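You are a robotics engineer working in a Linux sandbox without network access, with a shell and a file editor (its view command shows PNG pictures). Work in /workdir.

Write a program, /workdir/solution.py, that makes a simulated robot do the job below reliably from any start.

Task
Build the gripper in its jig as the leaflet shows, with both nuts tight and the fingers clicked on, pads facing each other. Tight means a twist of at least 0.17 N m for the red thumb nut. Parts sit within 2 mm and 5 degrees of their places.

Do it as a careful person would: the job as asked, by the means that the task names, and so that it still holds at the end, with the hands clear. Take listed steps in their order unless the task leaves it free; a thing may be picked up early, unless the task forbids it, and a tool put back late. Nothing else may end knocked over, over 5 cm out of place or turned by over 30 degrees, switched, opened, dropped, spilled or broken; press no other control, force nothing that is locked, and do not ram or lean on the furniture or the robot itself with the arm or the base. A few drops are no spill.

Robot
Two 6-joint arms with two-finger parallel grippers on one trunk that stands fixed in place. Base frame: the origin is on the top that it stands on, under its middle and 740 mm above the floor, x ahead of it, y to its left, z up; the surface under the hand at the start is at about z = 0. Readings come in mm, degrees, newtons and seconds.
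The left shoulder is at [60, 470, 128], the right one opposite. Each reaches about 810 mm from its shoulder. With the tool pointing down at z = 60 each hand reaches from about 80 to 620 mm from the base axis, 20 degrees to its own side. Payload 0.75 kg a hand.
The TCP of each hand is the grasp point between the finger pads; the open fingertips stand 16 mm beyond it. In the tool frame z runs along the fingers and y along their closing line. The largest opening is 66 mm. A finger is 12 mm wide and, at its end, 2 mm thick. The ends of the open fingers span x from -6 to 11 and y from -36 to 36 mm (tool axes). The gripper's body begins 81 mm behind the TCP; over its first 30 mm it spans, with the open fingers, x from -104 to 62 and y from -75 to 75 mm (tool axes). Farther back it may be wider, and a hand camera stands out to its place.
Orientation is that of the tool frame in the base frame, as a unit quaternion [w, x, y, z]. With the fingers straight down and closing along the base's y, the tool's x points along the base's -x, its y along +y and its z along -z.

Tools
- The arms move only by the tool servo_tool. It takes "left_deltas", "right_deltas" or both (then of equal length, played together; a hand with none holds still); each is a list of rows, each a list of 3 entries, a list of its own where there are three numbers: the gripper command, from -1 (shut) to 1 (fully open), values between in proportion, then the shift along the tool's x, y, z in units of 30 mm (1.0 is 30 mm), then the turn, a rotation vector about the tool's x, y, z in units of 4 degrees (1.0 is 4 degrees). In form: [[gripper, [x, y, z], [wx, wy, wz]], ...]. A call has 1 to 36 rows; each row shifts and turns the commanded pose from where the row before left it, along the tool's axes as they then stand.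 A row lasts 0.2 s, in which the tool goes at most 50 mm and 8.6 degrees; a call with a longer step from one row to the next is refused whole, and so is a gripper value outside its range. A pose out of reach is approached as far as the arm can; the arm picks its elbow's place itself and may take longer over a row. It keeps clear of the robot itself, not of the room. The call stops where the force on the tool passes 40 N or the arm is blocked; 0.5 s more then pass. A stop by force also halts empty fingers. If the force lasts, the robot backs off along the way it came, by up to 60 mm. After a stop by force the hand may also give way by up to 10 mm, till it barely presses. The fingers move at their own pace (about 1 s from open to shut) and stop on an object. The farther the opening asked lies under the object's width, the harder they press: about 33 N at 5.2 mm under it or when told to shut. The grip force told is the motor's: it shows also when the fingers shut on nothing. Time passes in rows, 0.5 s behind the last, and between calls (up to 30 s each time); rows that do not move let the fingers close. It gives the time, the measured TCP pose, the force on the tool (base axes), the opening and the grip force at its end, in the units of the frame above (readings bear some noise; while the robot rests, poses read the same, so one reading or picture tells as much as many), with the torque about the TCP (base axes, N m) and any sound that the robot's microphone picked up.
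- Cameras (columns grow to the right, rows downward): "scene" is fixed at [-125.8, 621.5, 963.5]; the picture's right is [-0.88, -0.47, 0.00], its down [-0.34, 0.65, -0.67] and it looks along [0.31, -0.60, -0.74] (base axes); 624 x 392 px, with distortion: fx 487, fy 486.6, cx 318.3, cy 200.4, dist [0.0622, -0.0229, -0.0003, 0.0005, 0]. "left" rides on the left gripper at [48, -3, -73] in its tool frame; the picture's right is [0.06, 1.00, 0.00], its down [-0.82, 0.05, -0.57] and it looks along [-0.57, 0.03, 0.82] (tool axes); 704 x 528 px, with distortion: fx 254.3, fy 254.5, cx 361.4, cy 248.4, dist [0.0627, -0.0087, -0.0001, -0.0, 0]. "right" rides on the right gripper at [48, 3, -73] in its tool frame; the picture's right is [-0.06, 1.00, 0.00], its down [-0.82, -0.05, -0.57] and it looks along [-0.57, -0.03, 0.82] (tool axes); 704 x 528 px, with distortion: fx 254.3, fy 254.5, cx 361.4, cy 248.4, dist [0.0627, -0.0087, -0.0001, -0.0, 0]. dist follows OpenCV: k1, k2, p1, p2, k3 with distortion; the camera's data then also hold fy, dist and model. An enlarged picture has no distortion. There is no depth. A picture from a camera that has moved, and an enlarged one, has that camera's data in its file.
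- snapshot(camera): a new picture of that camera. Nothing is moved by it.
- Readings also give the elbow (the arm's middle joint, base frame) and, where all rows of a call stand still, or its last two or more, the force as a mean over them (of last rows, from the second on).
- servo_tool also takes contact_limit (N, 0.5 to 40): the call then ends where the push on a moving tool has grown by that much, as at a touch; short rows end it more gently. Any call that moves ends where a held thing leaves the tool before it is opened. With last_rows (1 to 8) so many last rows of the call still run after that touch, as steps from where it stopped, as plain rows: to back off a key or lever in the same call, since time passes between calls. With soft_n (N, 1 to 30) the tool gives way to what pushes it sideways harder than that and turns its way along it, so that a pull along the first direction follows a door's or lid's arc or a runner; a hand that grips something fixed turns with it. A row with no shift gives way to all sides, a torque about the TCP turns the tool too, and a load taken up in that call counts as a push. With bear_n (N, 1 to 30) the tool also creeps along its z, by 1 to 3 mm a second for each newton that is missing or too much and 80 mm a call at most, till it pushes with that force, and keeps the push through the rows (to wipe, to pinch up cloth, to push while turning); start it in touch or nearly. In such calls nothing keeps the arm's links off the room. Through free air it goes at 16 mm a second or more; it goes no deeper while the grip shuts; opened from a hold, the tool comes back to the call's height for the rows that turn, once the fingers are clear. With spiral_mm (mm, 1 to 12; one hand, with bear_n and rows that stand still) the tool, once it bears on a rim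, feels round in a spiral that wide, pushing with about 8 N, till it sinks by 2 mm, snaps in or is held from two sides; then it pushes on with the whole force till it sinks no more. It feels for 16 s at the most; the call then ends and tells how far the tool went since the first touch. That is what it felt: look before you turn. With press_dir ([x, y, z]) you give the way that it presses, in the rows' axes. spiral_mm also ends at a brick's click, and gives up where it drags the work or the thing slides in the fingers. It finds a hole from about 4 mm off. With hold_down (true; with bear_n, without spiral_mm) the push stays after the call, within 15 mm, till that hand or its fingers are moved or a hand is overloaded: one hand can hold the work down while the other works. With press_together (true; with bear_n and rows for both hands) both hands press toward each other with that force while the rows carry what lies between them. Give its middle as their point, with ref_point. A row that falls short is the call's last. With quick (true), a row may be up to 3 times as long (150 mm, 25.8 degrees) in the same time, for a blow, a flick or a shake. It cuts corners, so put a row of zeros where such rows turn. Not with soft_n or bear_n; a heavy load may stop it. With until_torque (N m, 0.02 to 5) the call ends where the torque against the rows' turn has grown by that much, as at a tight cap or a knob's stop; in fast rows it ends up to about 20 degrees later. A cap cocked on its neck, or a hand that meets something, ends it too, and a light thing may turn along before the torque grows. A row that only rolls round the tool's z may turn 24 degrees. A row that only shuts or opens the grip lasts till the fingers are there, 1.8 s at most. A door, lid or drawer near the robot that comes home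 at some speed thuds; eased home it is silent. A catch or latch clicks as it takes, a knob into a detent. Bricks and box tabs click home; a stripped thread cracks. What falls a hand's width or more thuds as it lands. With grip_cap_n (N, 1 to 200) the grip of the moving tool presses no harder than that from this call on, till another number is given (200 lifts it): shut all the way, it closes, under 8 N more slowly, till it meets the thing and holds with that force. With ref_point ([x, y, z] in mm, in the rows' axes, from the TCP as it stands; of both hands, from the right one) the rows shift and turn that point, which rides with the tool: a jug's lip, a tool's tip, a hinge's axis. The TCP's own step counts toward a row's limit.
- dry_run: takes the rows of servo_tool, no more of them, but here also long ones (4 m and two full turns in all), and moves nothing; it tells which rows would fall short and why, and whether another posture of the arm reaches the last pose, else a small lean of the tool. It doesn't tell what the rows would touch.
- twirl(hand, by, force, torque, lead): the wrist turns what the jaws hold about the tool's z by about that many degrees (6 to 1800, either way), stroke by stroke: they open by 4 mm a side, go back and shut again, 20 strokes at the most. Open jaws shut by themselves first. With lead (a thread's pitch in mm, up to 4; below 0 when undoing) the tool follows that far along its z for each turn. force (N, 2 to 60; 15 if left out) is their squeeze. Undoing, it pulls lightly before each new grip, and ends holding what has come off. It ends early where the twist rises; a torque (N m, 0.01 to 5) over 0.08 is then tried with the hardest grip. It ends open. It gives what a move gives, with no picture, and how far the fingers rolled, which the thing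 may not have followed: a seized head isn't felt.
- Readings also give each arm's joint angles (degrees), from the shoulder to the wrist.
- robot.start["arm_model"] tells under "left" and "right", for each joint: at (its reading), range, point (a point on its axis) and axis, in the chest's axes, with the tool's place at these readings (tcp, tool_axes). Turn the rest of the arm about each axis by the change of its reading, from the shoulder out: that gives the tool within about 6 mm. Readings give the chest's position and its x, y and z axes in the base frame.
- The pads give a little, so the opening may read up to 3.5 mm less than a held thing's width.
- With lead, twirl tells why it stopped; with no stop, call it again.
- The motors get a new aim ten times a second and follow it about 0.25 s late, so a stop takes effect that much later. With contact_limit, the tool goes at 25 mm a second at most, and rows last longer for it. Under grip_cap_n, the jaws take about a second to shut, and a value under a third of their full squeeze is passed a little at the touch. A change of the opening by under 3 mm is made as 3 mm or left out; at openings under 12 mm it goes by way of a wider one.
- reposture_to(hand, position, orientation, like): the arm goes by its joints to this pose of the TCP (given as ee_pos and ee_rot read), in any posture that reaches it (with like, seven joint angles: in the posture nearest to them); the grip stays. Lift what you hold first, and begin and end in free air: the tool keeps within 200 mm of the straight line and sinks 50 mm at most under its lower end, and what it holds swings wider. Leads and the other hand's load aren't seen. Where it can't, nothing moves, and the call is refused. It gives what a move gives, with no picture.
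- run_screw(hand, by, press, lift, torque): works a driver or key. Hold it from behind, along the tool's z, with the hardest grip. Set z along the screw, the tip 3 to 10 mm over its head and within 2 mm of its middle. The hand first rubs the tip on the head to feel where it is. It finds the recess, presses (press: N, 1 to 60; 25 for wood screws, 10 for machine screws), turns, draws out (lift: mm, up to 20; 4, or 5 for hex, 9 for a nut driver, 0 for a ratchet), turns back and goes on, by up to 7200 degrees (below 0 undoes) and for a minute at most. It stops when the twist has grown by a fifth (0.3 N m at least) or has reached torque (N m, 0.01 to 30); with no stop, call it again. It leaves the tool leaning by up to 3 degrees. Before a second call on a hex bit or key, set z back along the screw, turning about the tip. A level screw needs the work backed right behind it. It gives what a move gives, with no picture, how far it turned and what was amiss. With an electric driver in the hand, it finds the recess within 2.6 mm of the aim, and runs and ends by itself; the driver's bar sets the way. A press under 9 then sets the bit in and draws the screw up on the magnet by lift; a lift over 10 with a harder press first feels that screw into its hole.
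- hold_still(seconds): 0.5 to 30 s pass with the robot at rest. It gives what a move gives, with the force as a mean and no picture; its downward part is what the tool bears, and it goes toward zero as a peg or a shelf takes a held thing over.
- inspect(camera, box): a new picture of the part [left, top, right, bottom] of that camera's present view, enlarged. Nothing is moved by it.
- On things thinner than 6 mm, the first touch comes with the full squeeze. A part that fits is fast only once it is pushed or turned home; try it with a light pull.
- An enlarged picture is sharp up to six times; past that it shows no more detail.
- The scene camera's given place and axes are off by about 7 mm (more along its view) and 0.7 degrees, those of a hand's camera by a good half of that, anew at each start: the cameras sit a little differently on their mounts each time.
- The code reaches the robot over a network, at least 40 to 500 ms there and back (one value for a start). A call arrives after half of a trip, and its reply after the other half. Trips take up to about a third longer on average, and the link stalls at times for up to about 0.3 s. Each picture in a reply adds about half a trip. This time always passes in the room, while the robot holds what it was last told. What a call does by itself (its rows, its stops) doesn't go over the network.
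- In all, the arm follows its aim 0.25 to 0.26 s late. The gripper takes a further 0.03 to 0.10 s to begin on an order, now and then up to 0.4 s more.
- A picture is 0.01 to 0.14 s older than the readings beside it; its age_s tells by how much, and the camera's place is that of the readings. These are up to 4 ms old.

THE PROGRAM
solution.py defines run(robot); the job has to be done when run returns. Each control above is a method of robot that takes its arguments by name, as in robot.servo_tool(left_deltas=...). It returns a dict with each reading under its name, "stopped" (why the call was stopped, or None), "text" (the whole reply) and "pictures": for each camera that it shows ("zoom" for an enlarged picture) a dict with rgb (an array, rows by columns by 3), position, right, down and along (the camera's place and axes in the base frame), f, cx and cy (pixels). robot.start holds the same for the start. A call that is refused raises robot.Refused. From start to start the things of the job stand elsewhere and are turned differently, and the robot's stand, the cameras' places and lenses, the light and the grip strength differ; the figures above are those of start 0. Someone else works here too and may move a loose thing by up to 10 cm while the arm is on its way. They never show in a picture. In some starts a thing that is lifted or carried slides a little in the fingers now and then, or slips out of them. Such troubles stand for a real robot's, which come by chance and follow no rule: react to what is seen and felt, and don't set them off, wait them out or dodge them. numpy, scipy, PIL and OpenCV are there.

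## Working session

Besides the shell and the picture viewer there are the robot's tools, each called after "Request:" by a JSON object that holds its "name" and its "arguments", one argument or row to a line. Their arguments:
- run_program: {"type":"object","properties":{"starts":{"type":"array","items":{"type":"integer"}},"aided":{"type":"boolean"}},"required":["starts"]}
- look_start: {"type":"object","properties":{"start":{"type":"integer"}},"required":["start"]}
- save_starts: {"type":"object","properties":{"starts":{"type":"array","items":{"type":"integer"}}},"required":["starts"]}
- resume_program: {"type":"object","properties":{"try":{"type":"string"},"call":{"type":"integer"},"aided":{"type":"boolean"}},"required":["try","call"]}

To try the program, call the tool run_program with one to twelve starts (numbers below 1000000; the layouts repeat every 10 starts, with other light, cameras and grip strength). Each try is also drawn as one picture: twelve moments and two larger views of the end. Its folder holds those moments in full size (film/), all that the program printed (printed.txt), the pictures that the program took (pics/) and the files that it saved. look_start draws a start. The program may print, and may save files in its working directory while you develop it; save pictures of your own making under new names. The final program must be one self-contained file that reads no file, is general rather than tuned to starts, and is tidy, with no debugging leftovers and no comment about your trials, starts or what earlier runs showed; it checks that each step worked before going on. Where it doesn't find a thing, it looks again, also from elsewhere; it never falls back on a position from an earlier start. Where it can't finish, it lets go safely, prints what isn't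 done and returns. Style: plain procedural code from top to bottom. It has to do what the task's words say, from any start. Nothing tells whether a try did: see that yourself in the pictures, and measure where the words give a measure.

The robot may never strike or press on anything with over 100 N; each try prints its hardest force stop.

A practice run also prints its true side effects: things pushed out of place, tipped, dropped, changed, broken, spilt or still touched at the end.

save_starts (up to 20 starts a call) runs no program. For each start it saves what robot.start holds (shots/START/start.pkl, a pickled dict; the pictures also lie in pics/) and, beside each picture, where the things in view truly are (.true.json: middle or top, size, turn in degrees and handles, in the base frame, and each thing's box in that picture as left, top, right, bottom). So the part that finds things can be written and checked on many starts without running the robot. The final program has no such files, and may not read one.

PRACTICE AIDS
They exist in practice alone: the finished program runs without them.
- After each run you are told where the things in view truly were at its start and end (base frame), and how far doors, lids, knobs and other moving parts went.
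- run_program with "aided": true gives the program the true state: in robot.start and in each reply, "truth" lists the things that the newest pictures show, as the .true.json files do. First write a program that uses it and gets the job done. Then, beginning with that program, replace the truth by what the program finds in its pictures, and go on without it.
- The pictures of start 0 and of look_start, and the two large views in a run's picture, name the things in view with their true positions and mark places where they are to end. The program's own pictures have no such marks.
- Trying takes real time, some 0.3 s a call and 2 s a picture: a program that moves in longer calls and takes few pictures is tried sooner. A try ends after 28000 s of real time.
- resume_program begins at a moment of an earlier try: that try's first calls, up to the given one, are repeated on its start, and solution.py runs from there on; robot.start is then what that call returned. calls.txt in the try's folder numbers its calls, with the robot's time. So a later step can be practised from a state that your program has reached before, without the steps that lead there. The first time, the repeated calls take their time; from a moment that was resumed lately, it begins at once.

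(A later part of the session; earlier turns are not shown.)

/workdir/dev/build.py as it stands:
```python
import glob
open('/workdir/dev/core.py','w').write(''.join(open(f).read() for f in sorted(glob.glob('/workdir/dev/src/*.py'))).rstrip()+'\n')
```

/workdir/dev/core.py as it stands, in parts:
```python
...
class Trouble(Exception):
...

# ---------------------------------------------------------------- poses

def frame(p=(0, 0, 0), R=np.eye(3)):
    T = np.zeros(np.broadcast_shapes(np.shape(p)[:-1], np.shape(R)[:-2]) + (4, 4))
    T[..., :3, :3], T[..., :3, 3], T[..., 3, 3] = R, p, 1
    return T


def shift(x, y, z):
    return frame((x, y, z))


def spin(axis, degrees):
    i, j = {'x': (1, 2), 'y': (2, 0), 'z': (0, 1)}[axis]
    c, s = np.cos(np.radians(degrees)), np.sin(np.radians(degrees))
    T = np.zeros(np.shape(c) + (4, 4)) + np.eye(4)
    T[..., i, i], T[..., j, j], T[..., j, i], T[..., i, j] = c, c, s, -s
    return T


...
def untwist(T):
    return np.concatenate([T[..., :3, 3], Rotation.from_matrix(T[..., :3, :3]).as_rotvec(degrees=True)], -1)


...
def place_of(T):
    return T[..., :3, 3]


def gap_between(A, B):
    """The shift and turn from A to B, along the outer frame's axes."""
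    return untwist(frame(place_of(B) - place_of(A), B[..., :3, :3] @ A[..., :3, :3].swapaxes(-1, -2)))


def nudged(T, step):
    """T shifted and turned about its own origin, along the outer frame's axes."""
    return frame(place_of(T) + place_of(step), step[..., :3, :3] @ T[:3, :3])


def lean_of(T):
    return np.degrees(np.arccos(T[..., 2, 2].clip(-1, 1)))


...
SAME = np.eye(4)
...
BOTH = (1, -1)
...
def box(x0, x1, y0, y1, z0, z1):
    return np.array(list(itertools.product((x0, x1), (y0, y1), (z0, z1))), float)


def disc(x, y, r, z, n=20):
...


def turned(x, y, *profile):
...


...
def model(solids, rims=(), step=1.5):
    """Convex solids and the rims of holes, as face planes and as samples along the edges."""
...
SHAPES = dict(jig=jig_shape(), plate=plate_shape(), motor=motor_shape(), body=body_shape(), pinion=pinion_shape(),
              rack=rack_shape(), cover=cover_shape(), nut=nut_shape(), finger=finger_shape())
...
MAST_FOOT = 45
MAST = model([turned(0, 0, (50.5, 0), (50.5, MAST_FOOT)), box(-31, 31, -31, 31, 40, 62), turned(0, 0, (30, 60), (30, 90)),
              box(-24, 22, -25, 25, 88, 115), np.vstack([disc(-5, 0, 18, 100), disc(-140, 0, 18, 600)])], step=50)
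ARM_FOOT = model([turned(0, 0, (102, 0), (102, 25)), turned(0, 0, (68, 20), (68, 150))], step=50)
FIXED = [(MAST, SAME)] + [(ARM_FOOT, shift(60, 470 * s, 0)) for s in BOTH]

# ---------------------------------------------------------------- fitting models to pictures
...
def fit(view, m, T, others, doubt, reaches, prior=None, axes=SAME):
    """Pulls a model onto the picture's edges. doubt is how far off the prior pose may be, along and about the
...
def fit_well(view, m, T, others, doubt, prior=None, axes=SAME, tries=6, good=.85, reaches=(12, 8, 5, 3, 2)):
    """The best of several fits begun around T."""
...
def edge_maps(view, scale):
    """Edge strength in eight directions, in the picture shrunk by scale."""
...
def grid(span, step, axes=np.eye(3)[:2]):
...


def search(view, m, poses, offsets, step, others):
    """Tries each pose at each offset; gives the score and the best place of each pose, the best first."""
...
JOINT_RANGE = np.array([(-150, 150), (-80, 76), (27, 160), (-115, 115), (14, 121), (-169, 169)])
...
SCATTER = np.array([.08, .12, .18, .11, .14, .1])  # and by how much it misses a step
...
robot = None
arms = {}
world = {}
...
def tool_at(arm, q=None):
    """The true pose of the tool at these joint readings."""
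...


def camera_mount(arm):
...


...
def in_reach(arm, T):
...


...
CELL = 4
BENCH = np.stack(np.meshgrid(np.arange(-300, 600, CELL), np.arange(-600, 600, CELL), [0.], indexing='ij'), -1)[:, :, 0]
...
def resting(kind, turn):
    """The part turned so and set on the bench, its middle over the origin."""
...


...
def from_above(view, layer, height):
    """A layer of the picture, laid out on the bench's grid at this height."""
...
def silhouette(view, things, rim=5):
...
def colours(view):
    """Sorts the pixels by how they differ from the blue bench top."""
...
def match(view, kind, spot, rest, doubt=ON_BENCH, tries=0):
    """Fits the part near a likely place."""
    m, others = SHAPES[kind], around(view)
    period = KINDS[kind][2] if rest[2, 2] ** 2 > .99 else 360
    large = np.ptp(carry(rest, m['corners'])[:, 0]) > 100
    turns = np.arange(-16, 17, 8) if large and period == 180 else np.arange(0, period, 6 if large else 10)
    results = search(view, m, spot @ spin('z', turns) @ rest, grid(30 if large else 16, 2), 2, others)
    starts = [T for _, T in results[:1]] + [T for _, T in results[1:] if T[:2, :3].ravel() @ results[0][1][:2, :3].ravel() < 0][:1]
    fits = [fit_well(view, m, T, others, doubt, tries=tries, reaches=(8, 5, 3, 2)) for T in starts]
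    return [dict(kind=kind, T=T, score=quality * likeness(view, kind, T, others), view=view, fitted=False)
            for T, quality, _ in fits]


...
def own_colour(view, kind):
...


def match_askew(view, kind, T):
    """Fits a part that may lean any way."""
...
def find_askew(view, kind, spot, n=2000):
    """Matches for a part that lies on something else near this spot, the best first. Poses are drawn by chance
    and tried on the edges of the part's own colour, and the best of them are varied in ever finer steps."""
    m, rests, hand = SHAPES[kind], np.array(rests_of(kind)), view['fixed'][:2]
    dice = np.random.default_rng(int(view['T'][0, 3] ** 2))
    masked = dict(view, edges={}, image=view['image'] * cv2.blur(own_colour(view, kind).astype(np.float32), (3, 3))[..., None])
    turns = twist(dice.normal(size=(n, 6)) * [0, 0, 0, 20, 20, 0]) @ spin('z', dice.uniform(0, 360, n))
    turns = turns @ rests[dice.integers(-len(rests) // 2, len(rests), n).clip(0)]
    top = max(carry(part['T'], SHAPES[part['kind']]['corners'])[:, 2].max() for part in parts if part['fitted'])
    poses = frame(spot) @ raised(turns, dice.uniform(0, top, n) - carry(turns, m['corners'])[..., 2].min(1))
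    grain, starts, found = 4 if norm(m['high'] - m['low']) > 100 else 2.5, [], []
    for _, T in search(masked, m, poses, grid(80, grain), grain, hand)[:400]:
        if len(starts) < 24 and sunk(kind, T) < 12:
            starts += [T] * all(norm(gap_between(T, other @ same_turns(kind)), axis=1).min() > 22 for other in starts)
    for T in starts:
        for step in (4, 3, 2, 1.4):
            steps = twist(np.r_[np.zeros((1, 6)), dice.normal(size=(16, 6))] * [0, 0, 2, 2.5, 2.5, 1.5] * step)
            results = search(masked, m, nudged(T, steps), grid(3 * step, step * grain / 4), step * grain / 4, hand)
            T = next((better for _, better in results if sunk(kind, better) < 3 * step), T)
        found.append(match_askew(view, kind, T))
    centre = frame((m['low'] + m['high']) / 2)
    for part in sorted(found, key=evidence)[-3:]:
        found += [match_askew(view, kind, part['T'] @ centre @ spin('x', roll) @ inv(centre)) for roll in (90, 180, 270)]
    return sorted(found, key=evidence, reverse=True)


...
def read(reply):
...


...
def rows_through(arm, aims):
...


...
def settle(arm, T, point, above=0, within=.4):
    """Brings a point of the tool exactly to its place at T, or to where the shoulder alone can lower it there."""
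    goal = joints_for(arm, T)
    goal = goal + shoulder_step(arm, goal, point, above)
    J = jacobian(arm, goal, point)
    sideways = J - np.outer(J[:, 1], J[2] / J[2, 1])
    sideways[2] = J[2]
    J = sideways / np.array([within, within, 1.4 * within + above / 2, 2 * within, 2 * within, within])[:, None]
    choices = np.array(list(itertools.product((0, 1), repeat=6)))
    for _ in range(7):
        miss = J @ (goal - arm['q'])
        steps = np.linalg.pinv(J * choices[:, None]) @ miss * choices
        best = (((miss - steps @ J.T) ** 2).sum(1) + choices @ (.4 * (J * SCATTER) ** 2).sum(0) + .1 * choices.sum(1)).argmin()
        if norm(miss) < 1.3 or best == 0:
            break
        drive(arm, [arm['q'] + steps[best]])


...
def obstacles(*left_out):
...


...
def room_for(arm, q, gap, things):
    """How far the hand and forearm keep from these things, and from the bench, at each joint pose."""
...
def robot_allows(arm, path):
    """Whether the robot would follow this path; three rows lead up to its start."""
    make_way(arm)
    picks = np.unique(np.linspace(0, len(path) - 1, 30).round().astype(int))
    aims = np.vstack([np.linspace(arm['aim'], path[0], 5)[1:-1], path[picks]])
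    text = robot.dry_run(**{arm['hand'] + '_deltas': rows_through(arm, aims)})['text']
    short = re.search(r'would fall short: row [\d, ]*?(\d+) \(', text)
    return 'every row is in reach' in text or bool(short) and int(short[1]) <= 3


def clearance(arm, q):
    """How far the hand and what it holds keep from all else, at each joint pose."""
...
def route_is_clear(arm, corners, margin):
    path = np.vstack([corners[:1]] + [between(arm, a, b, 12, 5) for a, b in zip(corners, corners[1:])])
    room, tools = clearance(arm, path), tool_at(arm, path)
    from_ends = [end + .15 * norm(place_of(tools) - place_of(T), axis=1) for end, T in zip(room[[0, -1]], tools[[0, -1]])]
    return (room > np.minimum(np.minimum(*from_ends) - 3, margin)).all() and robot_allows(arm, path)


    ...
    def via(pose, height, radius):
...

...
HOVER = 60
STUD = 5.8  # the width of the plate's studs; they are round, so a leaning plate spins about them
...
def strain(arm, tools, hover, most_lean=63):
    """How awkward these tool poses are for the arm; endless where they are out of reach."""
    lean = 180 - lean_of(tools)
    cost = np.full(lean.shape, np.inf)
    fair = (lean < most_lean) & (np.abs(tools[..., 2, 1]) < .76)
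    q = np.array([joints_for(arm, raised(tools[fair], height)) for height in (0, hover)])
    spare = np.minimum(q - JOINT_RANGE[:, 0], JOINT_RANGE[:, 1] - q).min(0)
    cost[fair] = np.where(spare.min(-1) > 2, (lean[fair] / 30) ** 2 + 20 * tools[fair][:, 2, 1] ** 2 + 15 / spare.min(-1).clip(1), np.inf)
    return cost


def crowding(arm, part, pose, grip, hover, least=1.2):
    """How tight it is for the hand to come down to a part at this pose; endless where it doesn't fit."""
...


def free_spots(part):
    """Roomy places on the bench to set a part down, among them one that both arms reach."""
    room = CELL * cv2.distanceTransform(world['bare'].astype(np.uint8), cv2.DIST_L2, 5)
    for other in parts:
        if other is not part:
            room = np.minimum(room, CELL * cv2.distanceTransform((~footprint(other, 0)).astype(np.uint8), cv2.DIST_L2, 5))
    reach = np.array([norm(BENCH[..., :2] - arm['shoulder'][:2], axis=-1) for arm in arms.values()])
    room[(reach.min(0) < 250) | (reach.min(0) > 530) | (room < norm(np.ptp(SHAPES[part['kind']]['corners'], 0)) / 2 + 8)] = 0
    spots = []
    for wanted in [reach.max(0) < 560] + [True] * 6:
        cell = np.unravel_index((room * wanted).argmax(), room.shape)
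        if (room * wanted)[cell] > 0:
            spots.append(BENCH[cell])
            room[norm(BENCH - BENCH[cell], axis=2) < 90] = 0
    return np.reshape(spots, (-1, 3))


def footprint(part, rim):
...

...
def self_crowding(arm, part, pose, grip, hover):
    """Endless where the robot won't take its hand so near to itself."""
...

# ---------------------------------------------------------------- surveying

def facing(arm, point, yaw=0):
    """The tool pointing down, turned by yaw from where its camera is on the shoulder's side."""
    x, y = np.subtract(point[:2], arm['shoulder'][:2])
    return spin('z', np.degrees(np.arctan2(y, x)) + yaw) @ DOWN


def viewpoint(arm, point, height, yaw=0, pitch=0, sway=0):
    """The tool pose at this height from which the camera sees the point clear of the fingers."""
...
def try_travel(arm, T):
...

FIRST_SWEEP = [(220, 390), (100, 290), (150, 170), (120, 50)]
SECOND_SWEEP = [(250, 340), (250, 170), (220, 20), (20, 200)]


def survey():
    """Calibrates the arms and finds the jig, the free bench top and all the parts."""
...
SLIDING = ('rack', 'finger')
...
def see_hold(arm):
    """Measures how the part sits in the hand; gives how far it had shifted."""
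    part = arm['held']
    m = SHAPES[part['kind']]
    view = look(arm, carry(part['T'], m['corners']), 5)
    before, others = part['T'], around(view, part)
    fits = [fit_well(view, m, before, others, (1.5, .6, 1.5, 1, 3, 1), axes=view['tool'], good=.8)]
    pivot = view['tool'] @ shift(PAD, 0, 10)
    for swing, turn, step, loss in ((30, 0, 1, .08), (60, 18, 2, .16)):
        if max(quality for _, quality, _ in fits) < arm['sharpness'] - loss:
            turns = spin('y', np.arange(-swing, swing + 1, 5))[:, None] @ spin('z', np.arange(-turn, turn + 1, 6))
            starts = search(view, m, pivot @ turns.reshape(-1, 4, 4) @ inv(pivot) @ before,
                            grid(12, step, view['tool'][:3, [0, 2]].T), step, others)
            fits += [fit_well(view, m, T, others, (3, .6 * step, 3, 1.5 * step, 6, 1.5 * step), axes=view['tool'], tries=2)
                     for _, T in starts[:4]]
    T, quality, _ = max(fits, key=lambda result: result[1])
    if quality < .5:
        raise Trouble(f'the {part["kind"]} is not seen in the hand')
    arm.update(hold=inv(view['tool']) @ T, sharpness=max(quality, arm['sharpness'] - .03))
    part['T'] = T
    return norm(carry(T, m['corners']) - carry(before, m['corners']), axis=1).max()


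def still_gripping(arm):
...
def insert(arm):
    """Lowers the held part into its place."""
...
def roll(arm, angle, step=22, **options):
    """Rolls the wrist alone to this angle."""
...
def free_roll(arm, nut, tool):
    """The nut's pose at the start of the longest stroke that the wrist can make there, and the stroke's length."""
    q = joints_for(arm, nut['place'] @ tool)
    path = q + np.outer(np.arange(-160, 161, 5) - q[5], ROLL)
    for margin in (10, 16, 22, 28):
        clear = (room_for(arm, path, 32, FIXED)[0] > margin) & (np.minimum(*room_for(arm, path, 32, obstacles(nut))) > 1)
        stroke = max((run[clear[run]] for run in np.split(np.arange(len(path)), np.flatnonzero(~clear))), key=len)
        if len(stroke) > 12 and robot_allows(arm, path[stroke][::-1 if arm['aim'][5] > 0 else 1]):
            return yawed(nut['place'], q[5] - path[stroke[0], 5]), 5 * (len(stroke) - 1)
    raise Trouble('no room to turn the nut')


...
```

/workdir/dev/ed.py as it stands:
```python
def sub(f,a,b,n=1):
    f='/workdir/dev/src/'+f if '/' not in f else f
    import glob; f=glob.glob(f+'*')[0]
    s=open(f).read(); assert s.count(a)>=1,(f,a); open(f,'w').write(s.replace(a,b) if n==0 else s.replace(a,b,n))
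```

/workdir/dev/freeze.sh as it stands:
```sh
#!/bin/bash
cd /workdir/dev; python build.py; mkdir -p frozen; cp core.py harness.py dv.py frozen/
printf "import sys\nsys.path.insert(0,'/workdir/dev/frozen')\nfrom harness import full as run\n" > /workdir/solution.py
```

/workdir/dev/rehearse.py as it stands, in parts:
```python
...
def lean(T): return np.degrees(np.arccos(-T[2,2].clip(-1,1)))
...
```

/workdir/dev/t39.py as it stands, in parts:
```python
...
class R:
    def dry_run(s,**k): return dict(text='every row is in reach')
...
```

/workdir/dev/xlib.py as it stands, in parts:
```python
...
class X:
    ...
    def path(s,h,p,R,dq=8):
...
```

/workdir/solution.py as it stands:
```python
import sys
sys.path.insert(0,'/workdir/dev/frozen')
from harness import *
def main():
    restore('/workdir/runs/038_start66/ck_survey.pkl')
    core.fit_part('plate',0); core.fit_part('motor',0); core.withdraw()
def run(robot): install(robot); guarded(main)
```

```bash
cd /workdir; grep -v "dry:" runs/040_start66/out.txt | cut -c1-190 | head -70
```

```text
75 0s  plan -> plate right grip [-53.0, 1.2, 44.1, -121.0, -121.0, -12.7] w 5.8 c 12.3 lean 12/12 last True to [76.2, 2.6, 10.0, 0.0, 0.0, 90.0] cpu 17
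75 0s  pick 
78 200s   measure -> q 0.91 d [-0.0, -0.3, 0.1, 0.1, -0.3, -0.1] est-truth [1.2 2.2 0.3] yaw 87.0 tilt 0 
83 209s   measure -> q 0.91 d [-0.2, 0.1, 0.3, 0.0, 0.0, -0.0] est-truth [1.1 2.3 0.6] yaw 87.0 tilt 0 
86 215s   settle 3 [0.03, 0.03, -0.57, 0.13, 0.04, 0.13]
90 220s   see_hold -> 2.57 q 0.92 d [0.6, 0.8, -1.2, 1.0, 0.1, 0.1] gap 5.0 est-truth [ 0.9  2.6 -0.1] yaw 87.0 tilt 1 
90 220s  insert 
97 236s   see_hold -> 29.14 q 0.84 d [1.8, -2.4, 2.7, -2.3, -6.2, 0.7] gap 5.2 est-truth [ 0.8  2.1 -0.3] yaw -78.0 tilt 5 cpu 9
100 248s   see_hold -> 0.39 q 0.89 d [0.1, 0.0, 0.2, -0.1, 0.0, -0.0] gap 5.2 est-truth [0.6 2.3 0.3] yaw -90.0 tilt 1 
101 248s   anchor -> q 0.93 fix [0.2, -0.2, 0.1, -0.0, 0.1, -0.0] 
106 260s   settle 4 [-0.06, 1.22, 3.18, -0.35, 0.45, -0.0]
107 260s   see_hold -> 0.18 q 0.89 d [0.0, 0.0, 0.1, -0.1, -0.1, 0.0] gap 5.2 est-truth [0.5 3.1 0.7] yaw -90.0 tilt 1 
108 263s   press: short by [-0.3, 0.2, 2.4] F [-1.0, -10.0, 1.0] rel [-0.2, 0.48, 13.19, 0.55, 1.2, -0.06]
109 265s   press: short by [-0.9, -0.2, 4.9] F [1.0, 4.0, 5.0] rel [-0.14, 1.19, 11.18, 0.06, -0.04, 0.26]
114 272s  anchor -> q 0.94 fix [-0.3, -0.2, -0.0, 0.3, -0.0, -0.0] 
115 272s  misfit -> plate q 0.88 off [-0.5, 0.3, 0.4, -0.2, 0.1, -0.0] est-truth [0.8 2.2 0.4] yaw -90.0 tilt 0 
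115 272s CHECKPOINT plate0 115
116 272s  plan -> motor right grip [-0.6, 0.0, 21.1, -0.0, -168.0, -0.0] w 35.0 c 0.7 lean 12/12 last True to [76.2, 2.6, 19.0, 0.0, 0.0, 0.0] cpu 9
116 272s  pick 
119 288s   measure -> q 0.94 d [-0.4, -0.2, 0.9, -0.1, -0.2, -0.3] est-truth [1.9 2.6 0.3] yaw -22.0 tilt 0 
124 296s   measure -> q 0.96 d [0.4, 0.0, -0.1, -0.0, 0.0, 0.1] est-truth [2.3 2.7 0.2] yaw -22.0 tilt 0 
131 310s   settle 7 [-0.48, 0.75, 0.2, -0.78, 0.89, 0.1]
135 315s   see_hold -> 0.60 q 0.89 d [0.3, -0.2, 0.2, 0.3, -0.1, -0.0] gap 34.7 est-truth [1.7 2.5 0.6] yaw -22.0 tilt 1 
135 315s  insert 
138 320s   see_hold -> 0.39 q 0.91 d [0.1, 0.0, -0.3, -0.1, 0.1, 0.1] gap 34.7 est-truth [ 1.3  2.4 -0.8] yaw -90.0 tilt 1 
139 320s   anchor -> q 0.80 fix [0.4, -0.4, 0.0, 0.5, 0.2, 0.0] 
143 330s   settle 3 [0.14, 0.61, 2.88, -0.35, 0.22, -0.07]
144 330s   see_hold -> 0.14 q 0.94 d [0.0, -0.1, 0.1, -0.1, -0.0, -0.1] gap 34.7 est-truth [ 1.7  3.2 -0.6] yaw -90.0 tilt 0 
145 333s   press: short by [0.0, 0.2, 3.4] F [0.0, -3.0, 3.0] rel [-0.89, -0.17, 21.36, -0.44, 0.92, -90.13]
146 335s   press: short by [-0.0, -0.2, 3.4] F [2.0, 11.0, 2.0] rel [-0.27, -0.02, 18.4, -0.06, -0.01, -89.92]
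151 342s  anchor -> q 0.85 fix [0.0, -0.5, -0.1, 0.5, 0.1, -0.0] 
152 342s  misfit -> motor q 0.89 off [0.2, -0.7, -0.8, -0.3, 0.1, -0.1] est-truth [ 1.5  3.  -1.3] yaw -90.0 tilt 0 
152 342s CHECKPOINT motor0 152
152 342s recover 
156 352s recover 
158 354s END cpu 44
```

```bash
cd /workdir; grep -l Traceback runs/0[23]*/out.txt runs/0[23]*/printed.txt 2>/dev/null | while read f; do echo $f $(grep -E "^[A-Za-z.]*(Error|Refused|Trouble)" $f | tail -1 | cut -c1-150); done; cd dev; awk 'length>120{print FILENAME":"FNR": "$0}' src/*.py
```

```text
runs/021_start0/out.txt core.Trouble: the rack is not seen in the hand
runs/026_start0/out.txt core.Trouble: a nut is nowhere to be seen
runs/027_start0/out.txt core.Trouble: no way to bring the nut to its place
runs/028_start0/out.txt core.Trouble: the nut could not be fitted
runs/029_start0/out.txt core.Trouble: the arm was stopped: stopped in row 3 (right hand): the force on the tool passed its limit at 40 N (the readings are from after the stop
runs/030_start0/out.txt core.Trouble: the finger does not sit right
src/b_shapes.py:153:        np.array([(x, y, z) for x, z in ((16, -37), (22, -43), (22, -50), (19, -64), (10, -64)) for y in (8, 27)], float),
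src/b_shapes.py:161: MAST = model([turned(0, 0, (50.5, 0), (50.5, MAST_FOOT)), box(-31, 31, -31, 31, 40, 62), turned(0, 0, (30, 60), (30, 90)),
src/c_vision.py:99:         best = max(best, fit(view, m, nudged(best[0], step), others, doubt, reaches, prior, axes), key=lambda result: result[1])
src/c_vision.py:124:     maps, moves = np.pad(edge_maps(view, scale), ((0, 0), (1, 1), (1, 1))), (back[:3, :3] @ offsets.T)[..., None].astype(np.float32)
src/c_vision.py:135:         column, row = ((side * (view['f'] * scale) / z + float((centre + .5) * scale + 1)).clip(0, size - 1).astype(np.int32)
src/d_arm.py:25:                lens={key: picture[key] for key in ('f', 'cx', 'cy', 'dist')}, size=np.array(picture['rgb'].shape[1::-1]),
src/d_arm.py:40:     arm['reading'] = frame(reply[hand + '_ee_pos'], Rotation.from_quat(np.roll(reply[hand + '_ee_rot'], -1)).as_matrix())
src/e_look.py:72:                 miss = (weights @ gap_between(world['jig'], tool_at(arm, q) @ camera_mount(arm) @ jig)[..., None])[..., 0]
src/f_find.py:124:     starts = [T for _, T in results[:1]] + [T for _, T in results[1:] if T[:2, :3].ravel() @ results[0][1][:2, :3].ravel() < 0][:1]
src/f_find.py:185:     masked = dict(view, edges={}, image=view['image'] * cv2.blur(own_colour(view, kind).astype(np.float32), (3, 3))[..., None])
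src/f_find.py:202:         found += [match_askew(view, kind, part['T'] @ centre @ spin('x', roll) @ inv(centre)) for roll in (90, 180, 270)]
src/f_find.py:208:     seen = np.any([from_above(view, colours(view)['bench'] & ~silhouette(view, view['fixed']), 0) > .9 for view in views], 0)
src/f_find.py:211:     top = cv2.fillConvexPoly(np.zeros(seen.shape, np.uint8), cv2.convexHull(cv2.findNonZero(world['bare'].astype(np.uint8))), 1) > 0
src/f_find.py:229:     rays = np.dstack([(np.dstack([columns, rows]) - view['centre']) / view['f'], np.ones(rows.shape)]) @ view['T'][:3, :3].T
src/g_move.py:27:     return [[arm['grip'], (step[:3] / 30).tolist(), (step[3:] / 4).tolist()] for step in untwist(inv(poses[:-1]) @ poses[1:])]
src/g_move.py:109:         best = (((miss - steps @ J.T) ** 2).sum(1) + choices @ (.4 * (J * SCATTER) ** 2).sum(0) + .1 * choices.sum(1)).argmin()
src/g_move.py:180:     from_ends = [end + .15 * norm(place_of(tools) - place_of(T), axis=1) for end, T in zip(room[[0, -1]], tools[[0, -1]])]
src/g_move.py:197:     routes += [[via(*end, radius) for end, radius in zip([(here, height)] * 2 + [(T, height)] * 2, (999, near, near, 999))]
src/h_plan.py:13:            ('x', STUD, [(-53, 0, 50), (53, 0, 50)], (6,), 8), ('z', 12.5, [(x, 18, 6.25) for x in (0, -30, 30, -58, 58)], (6,), 5)],
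src/h_plan.py:24:     finger=[('y', 18, [(-2.5, 0, 22), (-2.5, 0, 28), (-2, 0, 33)], (0, 4), 0), ('y', 32.5, [(0, 7.25, 8)], (-2, 2, 6), 1),
src/h_plan.py:86:     cost[fair] = np.where(spare.min(-1) > 2, (lean[fair] / 30) ** 2 + 20 * tools[fair][:, 2, 1] ** 2 + 15 / spare.min(-1).clip(1), np.inf)
src/h_plan.py:103:             room = np.minimum(room, CELL * cv2.distanceTransform((~footprint(other, 0)).astype(np.uint8), cv2.DIST_L2, 5))
src/h_plan.py:105:     room[(reach.min(0) < 250) | (reach.min(0) > 530) | (room < norm(np.ptp(SHAPES[part['kind']]['corners'], 0)) / 2 + 8)] = 0
src/h_plan.py:143:     plain = [resting(kind, SAME)] + [resting(kind, frame(R=part['T'][:3, :3]))] * int(lean_of(part['T']) > 8 and not part.get('askew'))
src/i_survey.py:79:         for height, yaw, pitch, sway in ((130, 0, 0, 0), (120, 0, 28, 0), (130, 75, 0, 0), (130, 75, 0, 22), (130, 150, -15, 0),
src/j_handle.py:71:     return [part for kind in SLIDING for part in parts if part['kind'] == kind and part['fitted'] and part['end'] == end]
src/j_handle.py:103:             fits += [fit_well(view, m, T, others, (3, .6 * step, 3, 1.5 * step, 6, 1.5 * step), axes=view['tool'], tries=2)
src/j_handle.py:195:     if not (still_gripping(arm) and in_reach(arm, pose @ grip['tool']) and crowding(arm, part, pose, grip, 30, -1) < np.inf):
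src/j_handle.py:311:         T, quality, _ = max((fit_well(view, m, T, others, (1.5, 1.5, 1.5, 1.5, 1.5, 2)) for T in starts), key=lambda result: result[1])
src/j_nuts.py:24:         clear = (room_for(arm, path, 32, FIXED)[0] > margin) & (np.minimum(*room_for(arm, path, 32, obstacles(nut))) > 1)
src/k_run.py:7: STEPS = [('plate', 0), ('motor', 0), ('body', 0), ('pinion', 0), ('rack', 0), ('rack', 1), ('cover', 0), ('nut', 0), ('nut', 1),
src/k_run.py:35:         if crowding(arm, part, stops[i], grip, HOVER, 0) < np.inf and self_crowding(arm, part, stops[i], grip, HOVER) == 0:
```

```bash
cd /workdir/dev; export OPENBLAS_NUM_THREADS=1; cat > /tmp/e6.py <<'EOF'
import sys; sys.path.insert(0,'/workdir/dev')
from ed import sub
sub('b_', """       np.array([(x, y, z) for x, z in ((16, -37), (22, -43), (22, -50), (19, -64), (10, -64)) for y in (8, 27)], float),""",
"""       np.array([(x, y, z) for x, z in ((16, -37), (22, -43), (22, -50), (19, -64), (10, -64)) for y in (8., 27.)]),""")
sub('b_', """MAST = model([turned(0, 0, (50.5, 0), (50.5, MAST_FOOT)), box(-31, 31, -31, 31, 40, 62), turned(0, 0, (30, 60), (30, 90)),
              box(-24, 22, -25, 25, 88, 115), np.vstack([disc(-5, 0, 18, 100), disc(-140, 0, 18, 600)])], step=50)""",
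"""MAST = model([turned(0, 0, (50.5, 0), (50.5, MAST_FOOT)), box(-31, 31, -31, 31, 40, 62),
              turned(0, 0, (30, 60), (30, 90)), box(-24, 22, -25, 25, 88, 115),
              np.vstack([disc(-5, 0, 18, 100), disc(-140, 0, 18, 600)])], step=50)""")
sub('b_', "FIXED = [(MAST, SAME)] + [(ARM_FOOT, shift(60, 470 * s, 0)) for s in BOTH]\n", "FIXED = [(MAST, SAME)] + [(ARM_FOOT, shift(60, 470 * s, 0)) for s in BOTH]\n")
sub('c_', """        best = max(best, fit(view, m, nudged(best[0], step), others, doubt, reaches, prior, axes), key=lambda result: result[1])
    return best
""", """        best = best_of([best, fit(view, m, nudged(best[0], step), others, doubt, reaches, prior, axes)])
    return best


def best_of(fits):
    return max(fits, key=lambda result: result[1])
""")
sub('c_', """    maps, moves = np.pad(edge_maps(view, scale), ((0, 0), (1, 1), (1, 1))), (back[:3, :3] @ offsets.T)[..., None].astype(np.float32)
""", """    maps = np.pad(edge_maps(view, scale), ((0, 0), (1, 1), (1, 1)))
    moves = (back[:3, :3] @ offsets.T)[..., None].astype(np.float32)
    f, centre = view['f'] * scale, ((view['centre'] + .5) * scale + 1).tolist()
""")
sub('c_', """        column, row = ((side * (view['f'] * scale) / z + float((centre + .5) * scale + 1)).clip(0, size - 1).astype(np.int32)
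                       for side, centre, size in zip((x, y), view['centre'], maps.shape[:0:-1]))
""", """        column = (x * f / z + centre[0]).clip(0, maps.shape[2] - 1).astype(np.int32)
        row = (y * f / z + centre[1]).clip(0, maps.shape[1] - 1).astype(np.int32)
""")
sub('d_', """               lens={key: picture[key] for key in ('f', 'cx', 'cy', 'dist')}, size=np.array(picture['rgb'].shape[1::-1]),
""", """               lens={key: picture[key] for key in ('f', 'cx', 'cy', 'dist')},
               size=np.array(picture['rgb'].shape[1::-1]),
""")
sub('d_', """    arm['reading'] = frame(reply[hand + '_ee_pos'], Rotation.from_quat(np.roll(reply[hand + '_ee_rot'], -1)).as_matrix())
""", """    turn = Rotation.from_quat(np.roll(reply[hand + '_ee_rot'], -1))
    arm['reading'] = frame(reply[hand + '_ee_pos'], turn.as_matrix())
""")
sub('e_', """                miss = (weights @ gap_between(world['jig'], tool_at(arm, q) @ camera_mount(arm) @ jig)[..., None])[..., 0]
""", """                gaps = gap_between(world['jig'], tool_at(arm, q) @ camera_mount(arm) @ jig)
                miss = (weights @ gaps[..., None])[..., 0]
""")
sub('f_', """    results = search(view, m, spot @ spin('z', turns) @ rest, grid(30 if large else 16, 2), 2, others)
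    starts = [T for _, T in results[:1]] + [T for _, T in results[1:] if T[:2, :3].ravel() @ results[0][1][:2, :3].ravel() < 0][:1]
    fits = [fit_well(view, m, T, others, doubt, tries=tries, reaches=(8, 5, 3, 2)) for T in starts]
""", """    poses = [T for _, T in search(view, m, spot @ spin('z', turns) @ rest, grid(30 if large else 16, 2), 2, others)]
    turned_round = [T for T in poses if (T[:2, :3] * poses[0][:2, :3]).sum() < 0]
    fits = [fit_well(view, m, T, others, doubt, tries=tries, reaches=(8, 5, 3, 2))
            for T in poses[:1] + turned_round[:1]]
""")
sub('f_', """    masked = dict(view, edges={}, image=view['image'] * cv2.blur(own_colour(view, kind).astype(np.float32), (3, 3))[..., None])
""", """    mask = cv2.blur(own_colour(view, kind).astype(np.float32), (3, 3))
    masked = dict(view, edges={}, image=view['image'] * mask[..., None])
""")
sub('f_', """    for part in sorted(found, key=evidence)[-3:]:
        found += [match_askew(view, kind, part['T'] @ centre @ spin('x', roll) @ inv(centre)) for roll in (90, 180, 270)]
""", """    rolls = centre @ spin('x', [90, 180, 270]) @ inv(centre)
    for part in sorted(found, key=evidence)[-3:]:
        found += [match_askew(view, kind, T) for T in part['T'] @ rolls]
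""")
sub('f_', """    seen = np.any([from_above(view, colours(view)['bench'] & ~silhouette(view, view['fixed']), 0) > .9 for view in views], 0)
""", """    seen = np.any([from_above(view, colours(view)['bench'] & ~silhouette(view, view['fixed']), 0) > .9
                   for view in views], 0)
""")
sub('f_', """    top = cv2.fillConvexPoly(np.zeros(seen.shape, np.uint8), cv2.convexHull(cv2.findNonZero(world['bare'].astype(np.uint8))), 1) > 0
""", """    hull = cv2.convexHull(cv2.findNonZero(world['bare'].astype(np.uint8)))
    top = cv2.fillConvexPoly(np.zeros(seen.shape, np.uint8), hull, 1) > 0
""")
sub('f_', """    rays = np.dstack([(np.dstack([columns, rows]) - view['centre']) / view['f'], np.ones(rows.shape)]) @ view['T'][:3, :3].T
""", """    sideways = (np.dstack([columns, rows]) - view['centre']) / view['f']
    rays = np.dstack([sideways, np.ones(rows.shape)]) @ view['T'][:3, :3].T
""")
sub('g_', """    return [[arm['grip'], (step[:3] / 30).tolist(), (step[3:] / 4).tolist()] for step in untwist(inv(poses[:-1]) @ poses[1:])]
""", """    steps = untwist(inv(poses[:-1]) @ poses[1:])
    return [[arm['grip'], (step[:3] / 30).tolist(), (step[3:] / 4).tolist()] for step in steps]
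""")
sub('g_', """    choices = np.array(list(itertools.product((0, 1), repeat=6)))
""", """    choices = np.array(list(itertools.product((0, 1), repeat=6)))  # which of the joints to move
    scatter = choices @ (.4 * (J * SCATTER) ** 2).sum(0) + .1 * choices.sum(1)
""")
sub('g_', """        best = (((miss - steps @ J.T) ** 2).sum(1) + choices @ (.4 * (J * SCATTER) ** 2).sum(0) + .1 * choices.sum(1)).argmin()
""", """        best = (((miss - steps @ J.T) ** 2).sum(1) + scatter).argmin()
""")
sub('g_', """    room, tools = clearance(arm, path), tool_at(arm, path)
    from_ends = [end + .15 * norm(place_of(tools) - place_of(T), axis=1) for end, T in zip(room[[0, -1]], tools[[0, -1]])]
""", """    room, places = clearance(arm, path), place_of(tool_at(arm, path))
    from_ends = [room[end] + .15 * norm(places - places[end], axis=1) for end in (0, -1)]
""")
sub('g_', """    routes += [[via(*end, radius) for end, radius in zip([(here, height)] * 2 + [(T, height)] * 2, (999, near, near, 999))]
""", """    routes += [[via(here, height, 999), via(here, height, near), via(T, height, near), via(T, height, 999)]
""")
sub('g_', """    text = robot.dry_run(**{arm['hand'] + '_deltas': rows_through(arm, aims)})['text']
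""", """    try:
        text = robot.dry_run(**{arm['hand'] + '_deltas': rows_through(arm, aims)})['text']
    except robot.Refused:
        return False
""")
sub('h_', """           ('x', STUD, [(-53, 0, 50), (53, 0, 50)], (6,), 8), ('z', 12.5, [(x, 18, 6.25) for x in (0, -30, 30, -58, 58)], (6,), 5)],
""", """           ('x', STUD, [(-53, 0, 50), (53, 0, 50)], (6,), 8),
           ('z', 12.5, [(x, 18, 6.25) for x in (0, -30, 30)], (6,), 5)],
""")
sub('h_', """    finger=[('y', 18, [(-2.5, 0, 22), (-2.5, 0, 28), (-2, 0, 33)], (0, 4), 0), ('y', 32.5, [(0, 7.25, 8)], (-2, 2, 6), 1),
            ('x', 18,""", """    finger=[('y', 18, [(-2.5, 0, 22), (-2.5, 0, 28), (-2, 0, 33)], (0, 4), 0),
            ('y', 32.5, [(0, 7.25, 8)], (-2, 2, 6), 1), ('x', 18,""")
sub('h_', """    spare = np.minimum(q - JOINT_RANGE[:, 0], JOINT_RANGE[:, 1] - q).min(0)
    cost[fair] = np.where(spare.min(-1) > 2, (lean[fair] / 30) ** 2 + 20 * tools[fair][:, 2, 1] ** 2 + 15 / spare.min(-1).clip(1), np.inf)
""", """    spare = np.minimum(q - JOINT_RANGE[:, 0], JOINT_RANGE[:, 1] - q).min((0, -1))
    awkward = (lean[fair] / 30) ** 2 + 20 * tools[fair][:, 2, 1] ** 2 + 15 / spare.clip(1)
    cost[fair] = np.where(spare > 2, awkward, np.inf)
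""")
sub('h_', """    room = CELL * cv2.distanceTransform(world['bare'].astype(np.uint8), cv2.DIST_L2, 5)
    for other in parts:
        if other is not part:
            room = np.minimum(room, CELL * cv2.distanceTransform((~footprint(other, 0)).astype(np.uint8), cv2.DIST_L2, 5))
    reach = np.array([norm(BENCH[..., :2] - arm['shoulder'][:2], axis=-1) for arm in arms.values()])
    room[(reach.min(0) < 250) | (reach.min(0) > 530) | (room < norm(np.ptp(SHAPES[part['kind']]['corners'], 0)) / 2 + 8)] = 0
""", """    taken = np.any([footprint(other, 0) for other in parts if other is not part], 0)
    room = CELL * cv2.distanceTransform((world['bare'] & ~taken).astype(np.uint8), cv2.DIST_L2, 5)
    reach = np.array([norm(BENCH[..., :2] - arm['shoulder'][:2], axis=-1) for arm in arms.values()])
    needed = norm(np.ptp(SHAPES[part['kind']]['corners'], 0)) / 2 + 8
    room[(reach.min(0) < 250) | (reach.min(0) > 530) | (room < needed)] = 0
""")
sub('h_', """    plain = [resting(kind, SAME)] + [resting(kind, frame(R=part['T'][:3, :3]))] * int(lean_of(part['T']) > 8 and not part.get('askew'))
""", """    plain = [resting(kind, SAME)]
    if lean_of(part['T']) > 8 and not part.get('askew'):
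        plain.append(resting(kind, frame(R=part['T'][:3, :3])))
""")
sub('i_', """        for height, yaw, pitch, sway in ((130, 0, 0, 0), (120, 0, 28, 0), (130, 75, 0, 0), (130, 75, 0, 22), (130, 150, -15, 0),
                                         (130, 0, -20, 0), (130, -75, 0, 0), (130, -75, 0, -22), (130, -150, -15, 0)):
            if try_travel(arm, viewpoint(arm, centre, height, yaw, pitch, sway)):
""", """        for height, yaw, pitch, sway in JIG_VIEWS:
            if try_travel(arm, viewpoint(arm, centre, height, yaw, pitch, sway)):
""")
sub('i_', """FIRST_SWEEP = [(220, 390), (100, 290), (150, 170), (120, 50)]
SECOND_SWEEP = [(250, 340), (250, 170), (220, 20), (20, 200)]


""", "")
sub('i_', """# ---------------------------------------------------------------- surveying

""", """# ---------------------------------------------------------------- surveying

FIRST_SWEEP = [(220, 390), (100, 290), (150, 170), (120, 50)]
SECOND_SWEEP = [(250, 340), (250, 170), (220, 20), (20, 200)]
JIG_VIEWS = [(130, 0, 0, 0), (120, 0, 28, 0), (130, 75, 0, 0), (130, 75, 0, 22), (130, 150, -15, 0),
             (130, 0, -20, 0), (130, -75, 0, 0), (130, -75, 0, -22), (130, -150, -15, 0)]


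""")
sub('j_handle', """    return [part for kind in SLIDING for part in parts if part['kind'] == kind and part['fitted'] and part['end'] == end]
""", """    return [part for kind in SLIDING for part in parts
            if part['kind'] == kind and part['fitted'] and part['end'] == end]
""")
sub('j_handle', """            fits += [fit_well(view, m, T, others, (3, .6 * step, 3, 1.5 * step, 6, 1.5 * step), axes=view['tool'], tries=2)
                     for _, T in starts[:4]]
    T, quality, _ = max(fits, key=lambda result: result[1])
""", """            doubt = (3, .6 * step, 3, 1.5 * step, 6, 1.5 * step)
            fits += [fit_well(view, m, T, others, doubt, axes=view['tool'], tries=2) for _, T in starts[:4]]
    T, quality, _ = best_of(fits)
""")
sub('j_handle', "if max(quality for _, quality, _ in fits) < arm['sharpness'] - loss:", "if best_of(fits)[1] < arm['sharpness'] - loss:")
sub('j_handle', """    if not (still_gripping(arm) and in_reach(arm, pose @ grip['tool']) and crowding(arm, part, pose, grip, 30, -1) < np.inf):
""", """    fits = in_reach(arm, pose @ grip['tool']) and crowding(arm, part, pose, grip, 30, -1) < np.inf
    if not (fits and still_gripping(arm)):
""")
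sub('j_handle', """        T, quality, _ = max((fit_well(view, m, T, others, (1.5, 1.5, 1.5, 1.5, 1.5, 2)) for T in starts), key=lambda result: result[1])
""", """        T, quality, _ = best_of(fit_well(view, m, T, others, (1.5, 1.5, 1.5, 1.5, 1.5, 2)) for T in starts)
""")
sub('j_nuts', """    for margin in (10, 16, 22, 28):
        clear = (room_for(arm, path, 32, FIXED)[0] > margin) & (np.minimum(*room_for(arm, path, 32, obstacles(nut))) > 1)
""", """    by_mast, by_others = room_for(arm, path, 32, FIXED)[0], np.minimum(*room_for(arm, path, 32, obstacles(nut)))
    for margin in (10, 16, 22, 28):
        clear = (by_mast > margin) & (by_others > 1)
""")
sub('k_', """STEPS = [('plate', 0), ('motor', 0), ('body', 0), ('pinion', 0), ('rack', 0), ('rack', 1), ('cover', 0), ('nut', 0), ('nut', 1),
         ('finger', 0), ('finger', 1)]""", """STEPS = [('plate', 0), ('motor', 0), ('body', 0), ('pinion', 0), ('rack', 0), ('rack', 1), ('cover', 0),
         ('nut', 0), ('nut', 1), ('finger', 0), ('finger', 1)]""")
sub('k_', """        if crowding(arm, part, stops[i], grip, HOVER, 0) < np.inf and self_crowding(arm, part, stops[i], grip, HOVER) == 0:
            yield stops[i]
""", """        stop = stops[i]
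        if crowding(arm, part, stop, grip, HOVER, 0) < np.inf and self_crowding(arm, part, stop, grip, HOVER) == 0:
            yield stop
""")
sub('c_', "\n# ------", "\n\n# ------")
EOF
python /tmp/e6.py; python build.py; awk 'length>120{print FILENAME":"FNR": "$0}' core.py; grep -n -B3 "^# -----" core.py | grep -v "^--" | cut -c1-80 | head -70; python - <<'EOF'
import ast,builtins
src=open('/workdir/dev/core.py').read(); t=ast.parse(src)
defs={n.name for n in t.body if isinstance(n,(ast.FunctionDef,ast.ClassDef))}|{x.id for n in t.body if isinstance(n,ast.Assign) for y in n.targets for x in ast.walk(y) if isinstance(x,ast.Name) and isinstance(x.ctx,ast.Store)}
used={n.id for n in ast.walk(t) if isinstance(n,ast.Name) and isinstance(n.ctx,ast.Load)}
print('unused',defs-used)
stored={n.id for n in ast.walk(t) if isinstance(n,ast.Name) and isinstance(n.ctx,ast.Store)}|{a.arg for n in ast.walk(t) if isinstance(n,ast.arguments) for a in n.args+n.kwonlyargs+[x for x in (n.vararg,n.kwarg) if x]}|{n.name for n in ast.walk(t) if isinstance(n,(ast.FunctionDef,ast.ClassDef,ast.ExceptHandler))}
print('undefined',used-stored-set(dir(builtins)))
for f in t.body:
    if isinstance(f,ast.FunctionDef):
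        st={n.id for n in ast.walk(f) if isinstance(n,ast.Name) and isinstance(n.ctx,ast.Store)}|{a.arg for a in f.args.args}; ld={n.id for n in ast.walk(f) if isinstance(n,ast.Name) and isinstance(n.ctx,ast.Load)}
        if st-ld-{'_'}: print(f.name,'unused locals',st-ld-{'_'})
        if st&defs: print(f.name,'shadows',st&defs)
EOF
```

```text
21-    """A step did not work out."""
22-
23-
24:# ---------------------------------------------------------------- poses
82-BOTH = (1, -1)
83-
84-
85:# ---------------------------------------------------------------- shapes
248-FIXED = [(MAST, SAME)] + [(ARM_FOOT, shift(60, 470 * s, 0)) for s in BOTH]
249-
250-
251:# ---------------------------------------------------------------- fitting m
399-    return frame(place_of(T), (spin('z', degrees) @ T)[..., :3, :3])
400-
401-
402:# ---------------------------------------------------------------- the arms
498-    return ((q > JOINT_RANGE[:, 0]) & (q < JOINT_RANGE[:, 1])).all(-1)
499-
500-
501:# ---------------------------------------------------------------- looking
579-        aim_view(view)
580-
581-
582:# ---------------------------------------------------------------- finding t
818-    return cv2.remap(world['off bench'].astype(np.uint8), cells, None, cv2.I
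819-
820-
821:# ---------------------------------------------------------------- moving
1042-    arm['busy'] = False
1043-
1044-
1045:# ---------------------------------------------------------------- choosing
1239-    return legs
1240-
1241-
1242:# ---------------------------------------------------------------- surveyin
1404-        world['bare'] |= footprint(part, 4) & ~world['off bench']
1405-
1406-
1407:# ---------------------------------------------------------------- picking 
1739-            raise Trouble('the racks are a tooth apart')
1740-
1741-
1742:# ---------------------------------------------------------------- the nuts
1826-    return peak
1827-
1828-
1829:# ---------------------------------------------------------------- the fing
1874-    raise Trouble('the fingers could not be centred')
1875-
1876-
1877:# ---------------------------------------------------------------- the job
unused set()
undefined {'itertools', 'inv', 'norm', 're', 'functools', 'cv2', 'np', 'least_squares', 'contextlib', 'ConvexHull', 'Rotation'}
search shadows {'run'}
look shadows {'middle'}
self_crowding unused locals {'part'}
free_roll shadows {'run'}
run unused locals {'robot'}
run shadows {'robot'}
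```

```bash
cd /workdir/dev; export OPENBLAS_NUM_THREADS=1; cat > /tmp/e7.py <<'EOF'
import sys; sys.path.insert(0,'/workdir/dev')
from ed import sub
sub('c_', """        run = np.cumsum(norm(along, axis=1) * m['length'][i])
        j = np.searchsorted(run, (np.arange(150) + .5) / 150 * run[-1])""","""        lengths = np.cumsum(norm(along, axis=1) * m['length'][i])
        j = np.searchsorted(lengths, (np.arange(150) + .5) / 150 * lengths[-1])""")
sub('e_', "    middle, half = size / 2, size / 2\n", "    centre, half = size / 2, size / 2\n")
sub('e_', "        middle = ((low + high) / 2).clip(half, size - half)", "        centre = ((low + high) / 2).clip(half, size - half)")
sub('e_', "(*(middle - half), *(middle + half))", "(*(centre - half), *(centre + half))")
sub('j_nuts', """        stroke = max((run[clear[run]] for run in np.split(np.arange(len(path)), np.flatnonzero(~clear))), key=len)
""", """        stretches = np.split(np.arange(len(path)), np.flatnonzero(~clear))
        stroke = max((stretch[clear[stretch]] for stretch in stretches), key=len)
""")
EOF
python /tmp/e7.py; ./freeze.sh; python t49.py | head -4; python rehearse.py 038_start67 | cut -c1-400; cat ../solution.py
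```

```text
139 [54.3, 226.8, 246.0, 145.4, 2.2, 0.7]
   0 0.31 [16.0, 116.0, 0.0, 0.0, 0.0, 150.0] [np.float64(0.36)] est-truth [14.2 17.8 20.8] yaw 151.0 tilt 110
   90 0.22 [24.0, 112.0, 0.0, 0.0, 0.0, 0.0] [np.float64(0.28), np.float64(0.14)] est-truth [-5.1 -7.3  9. ] yaw 151.0 tilt 110
   110 0.22 [24.0, 112.0, 0.0, 0.0, 0.0, 0.0] [np.float64(0.54), np.float64(0.3)] est-truth [ 0.   2.2 -0.6] yaw 151.0 tilt 110
038_start67 [73.7, -0.5] |; plate r w6 x-53 c12 lean12/12 room64/25; motor r w35 x1 c1 lean12/12 room59/8; body l w48 x35 c3 lean24/24 room29/7; pinion r w13 x0 c2 lean0/0 room64/5; rack r w7 x20 c2 lean12/12 room10/3; rack r w7 x20 c2 lean0/0 room15/5; cover l w48 x-36 c4 lean12/12 room64/3; nut l w22 x4 c2 lean0/0 room14/7; nut r w22 x4 c2 lean0/0 room64/7; finger> r w18 x-2 c1 lean55/48 room64/
import sys
sys.path.insert(0,'/workdir/dev/frozen')
from harness import full as run
```

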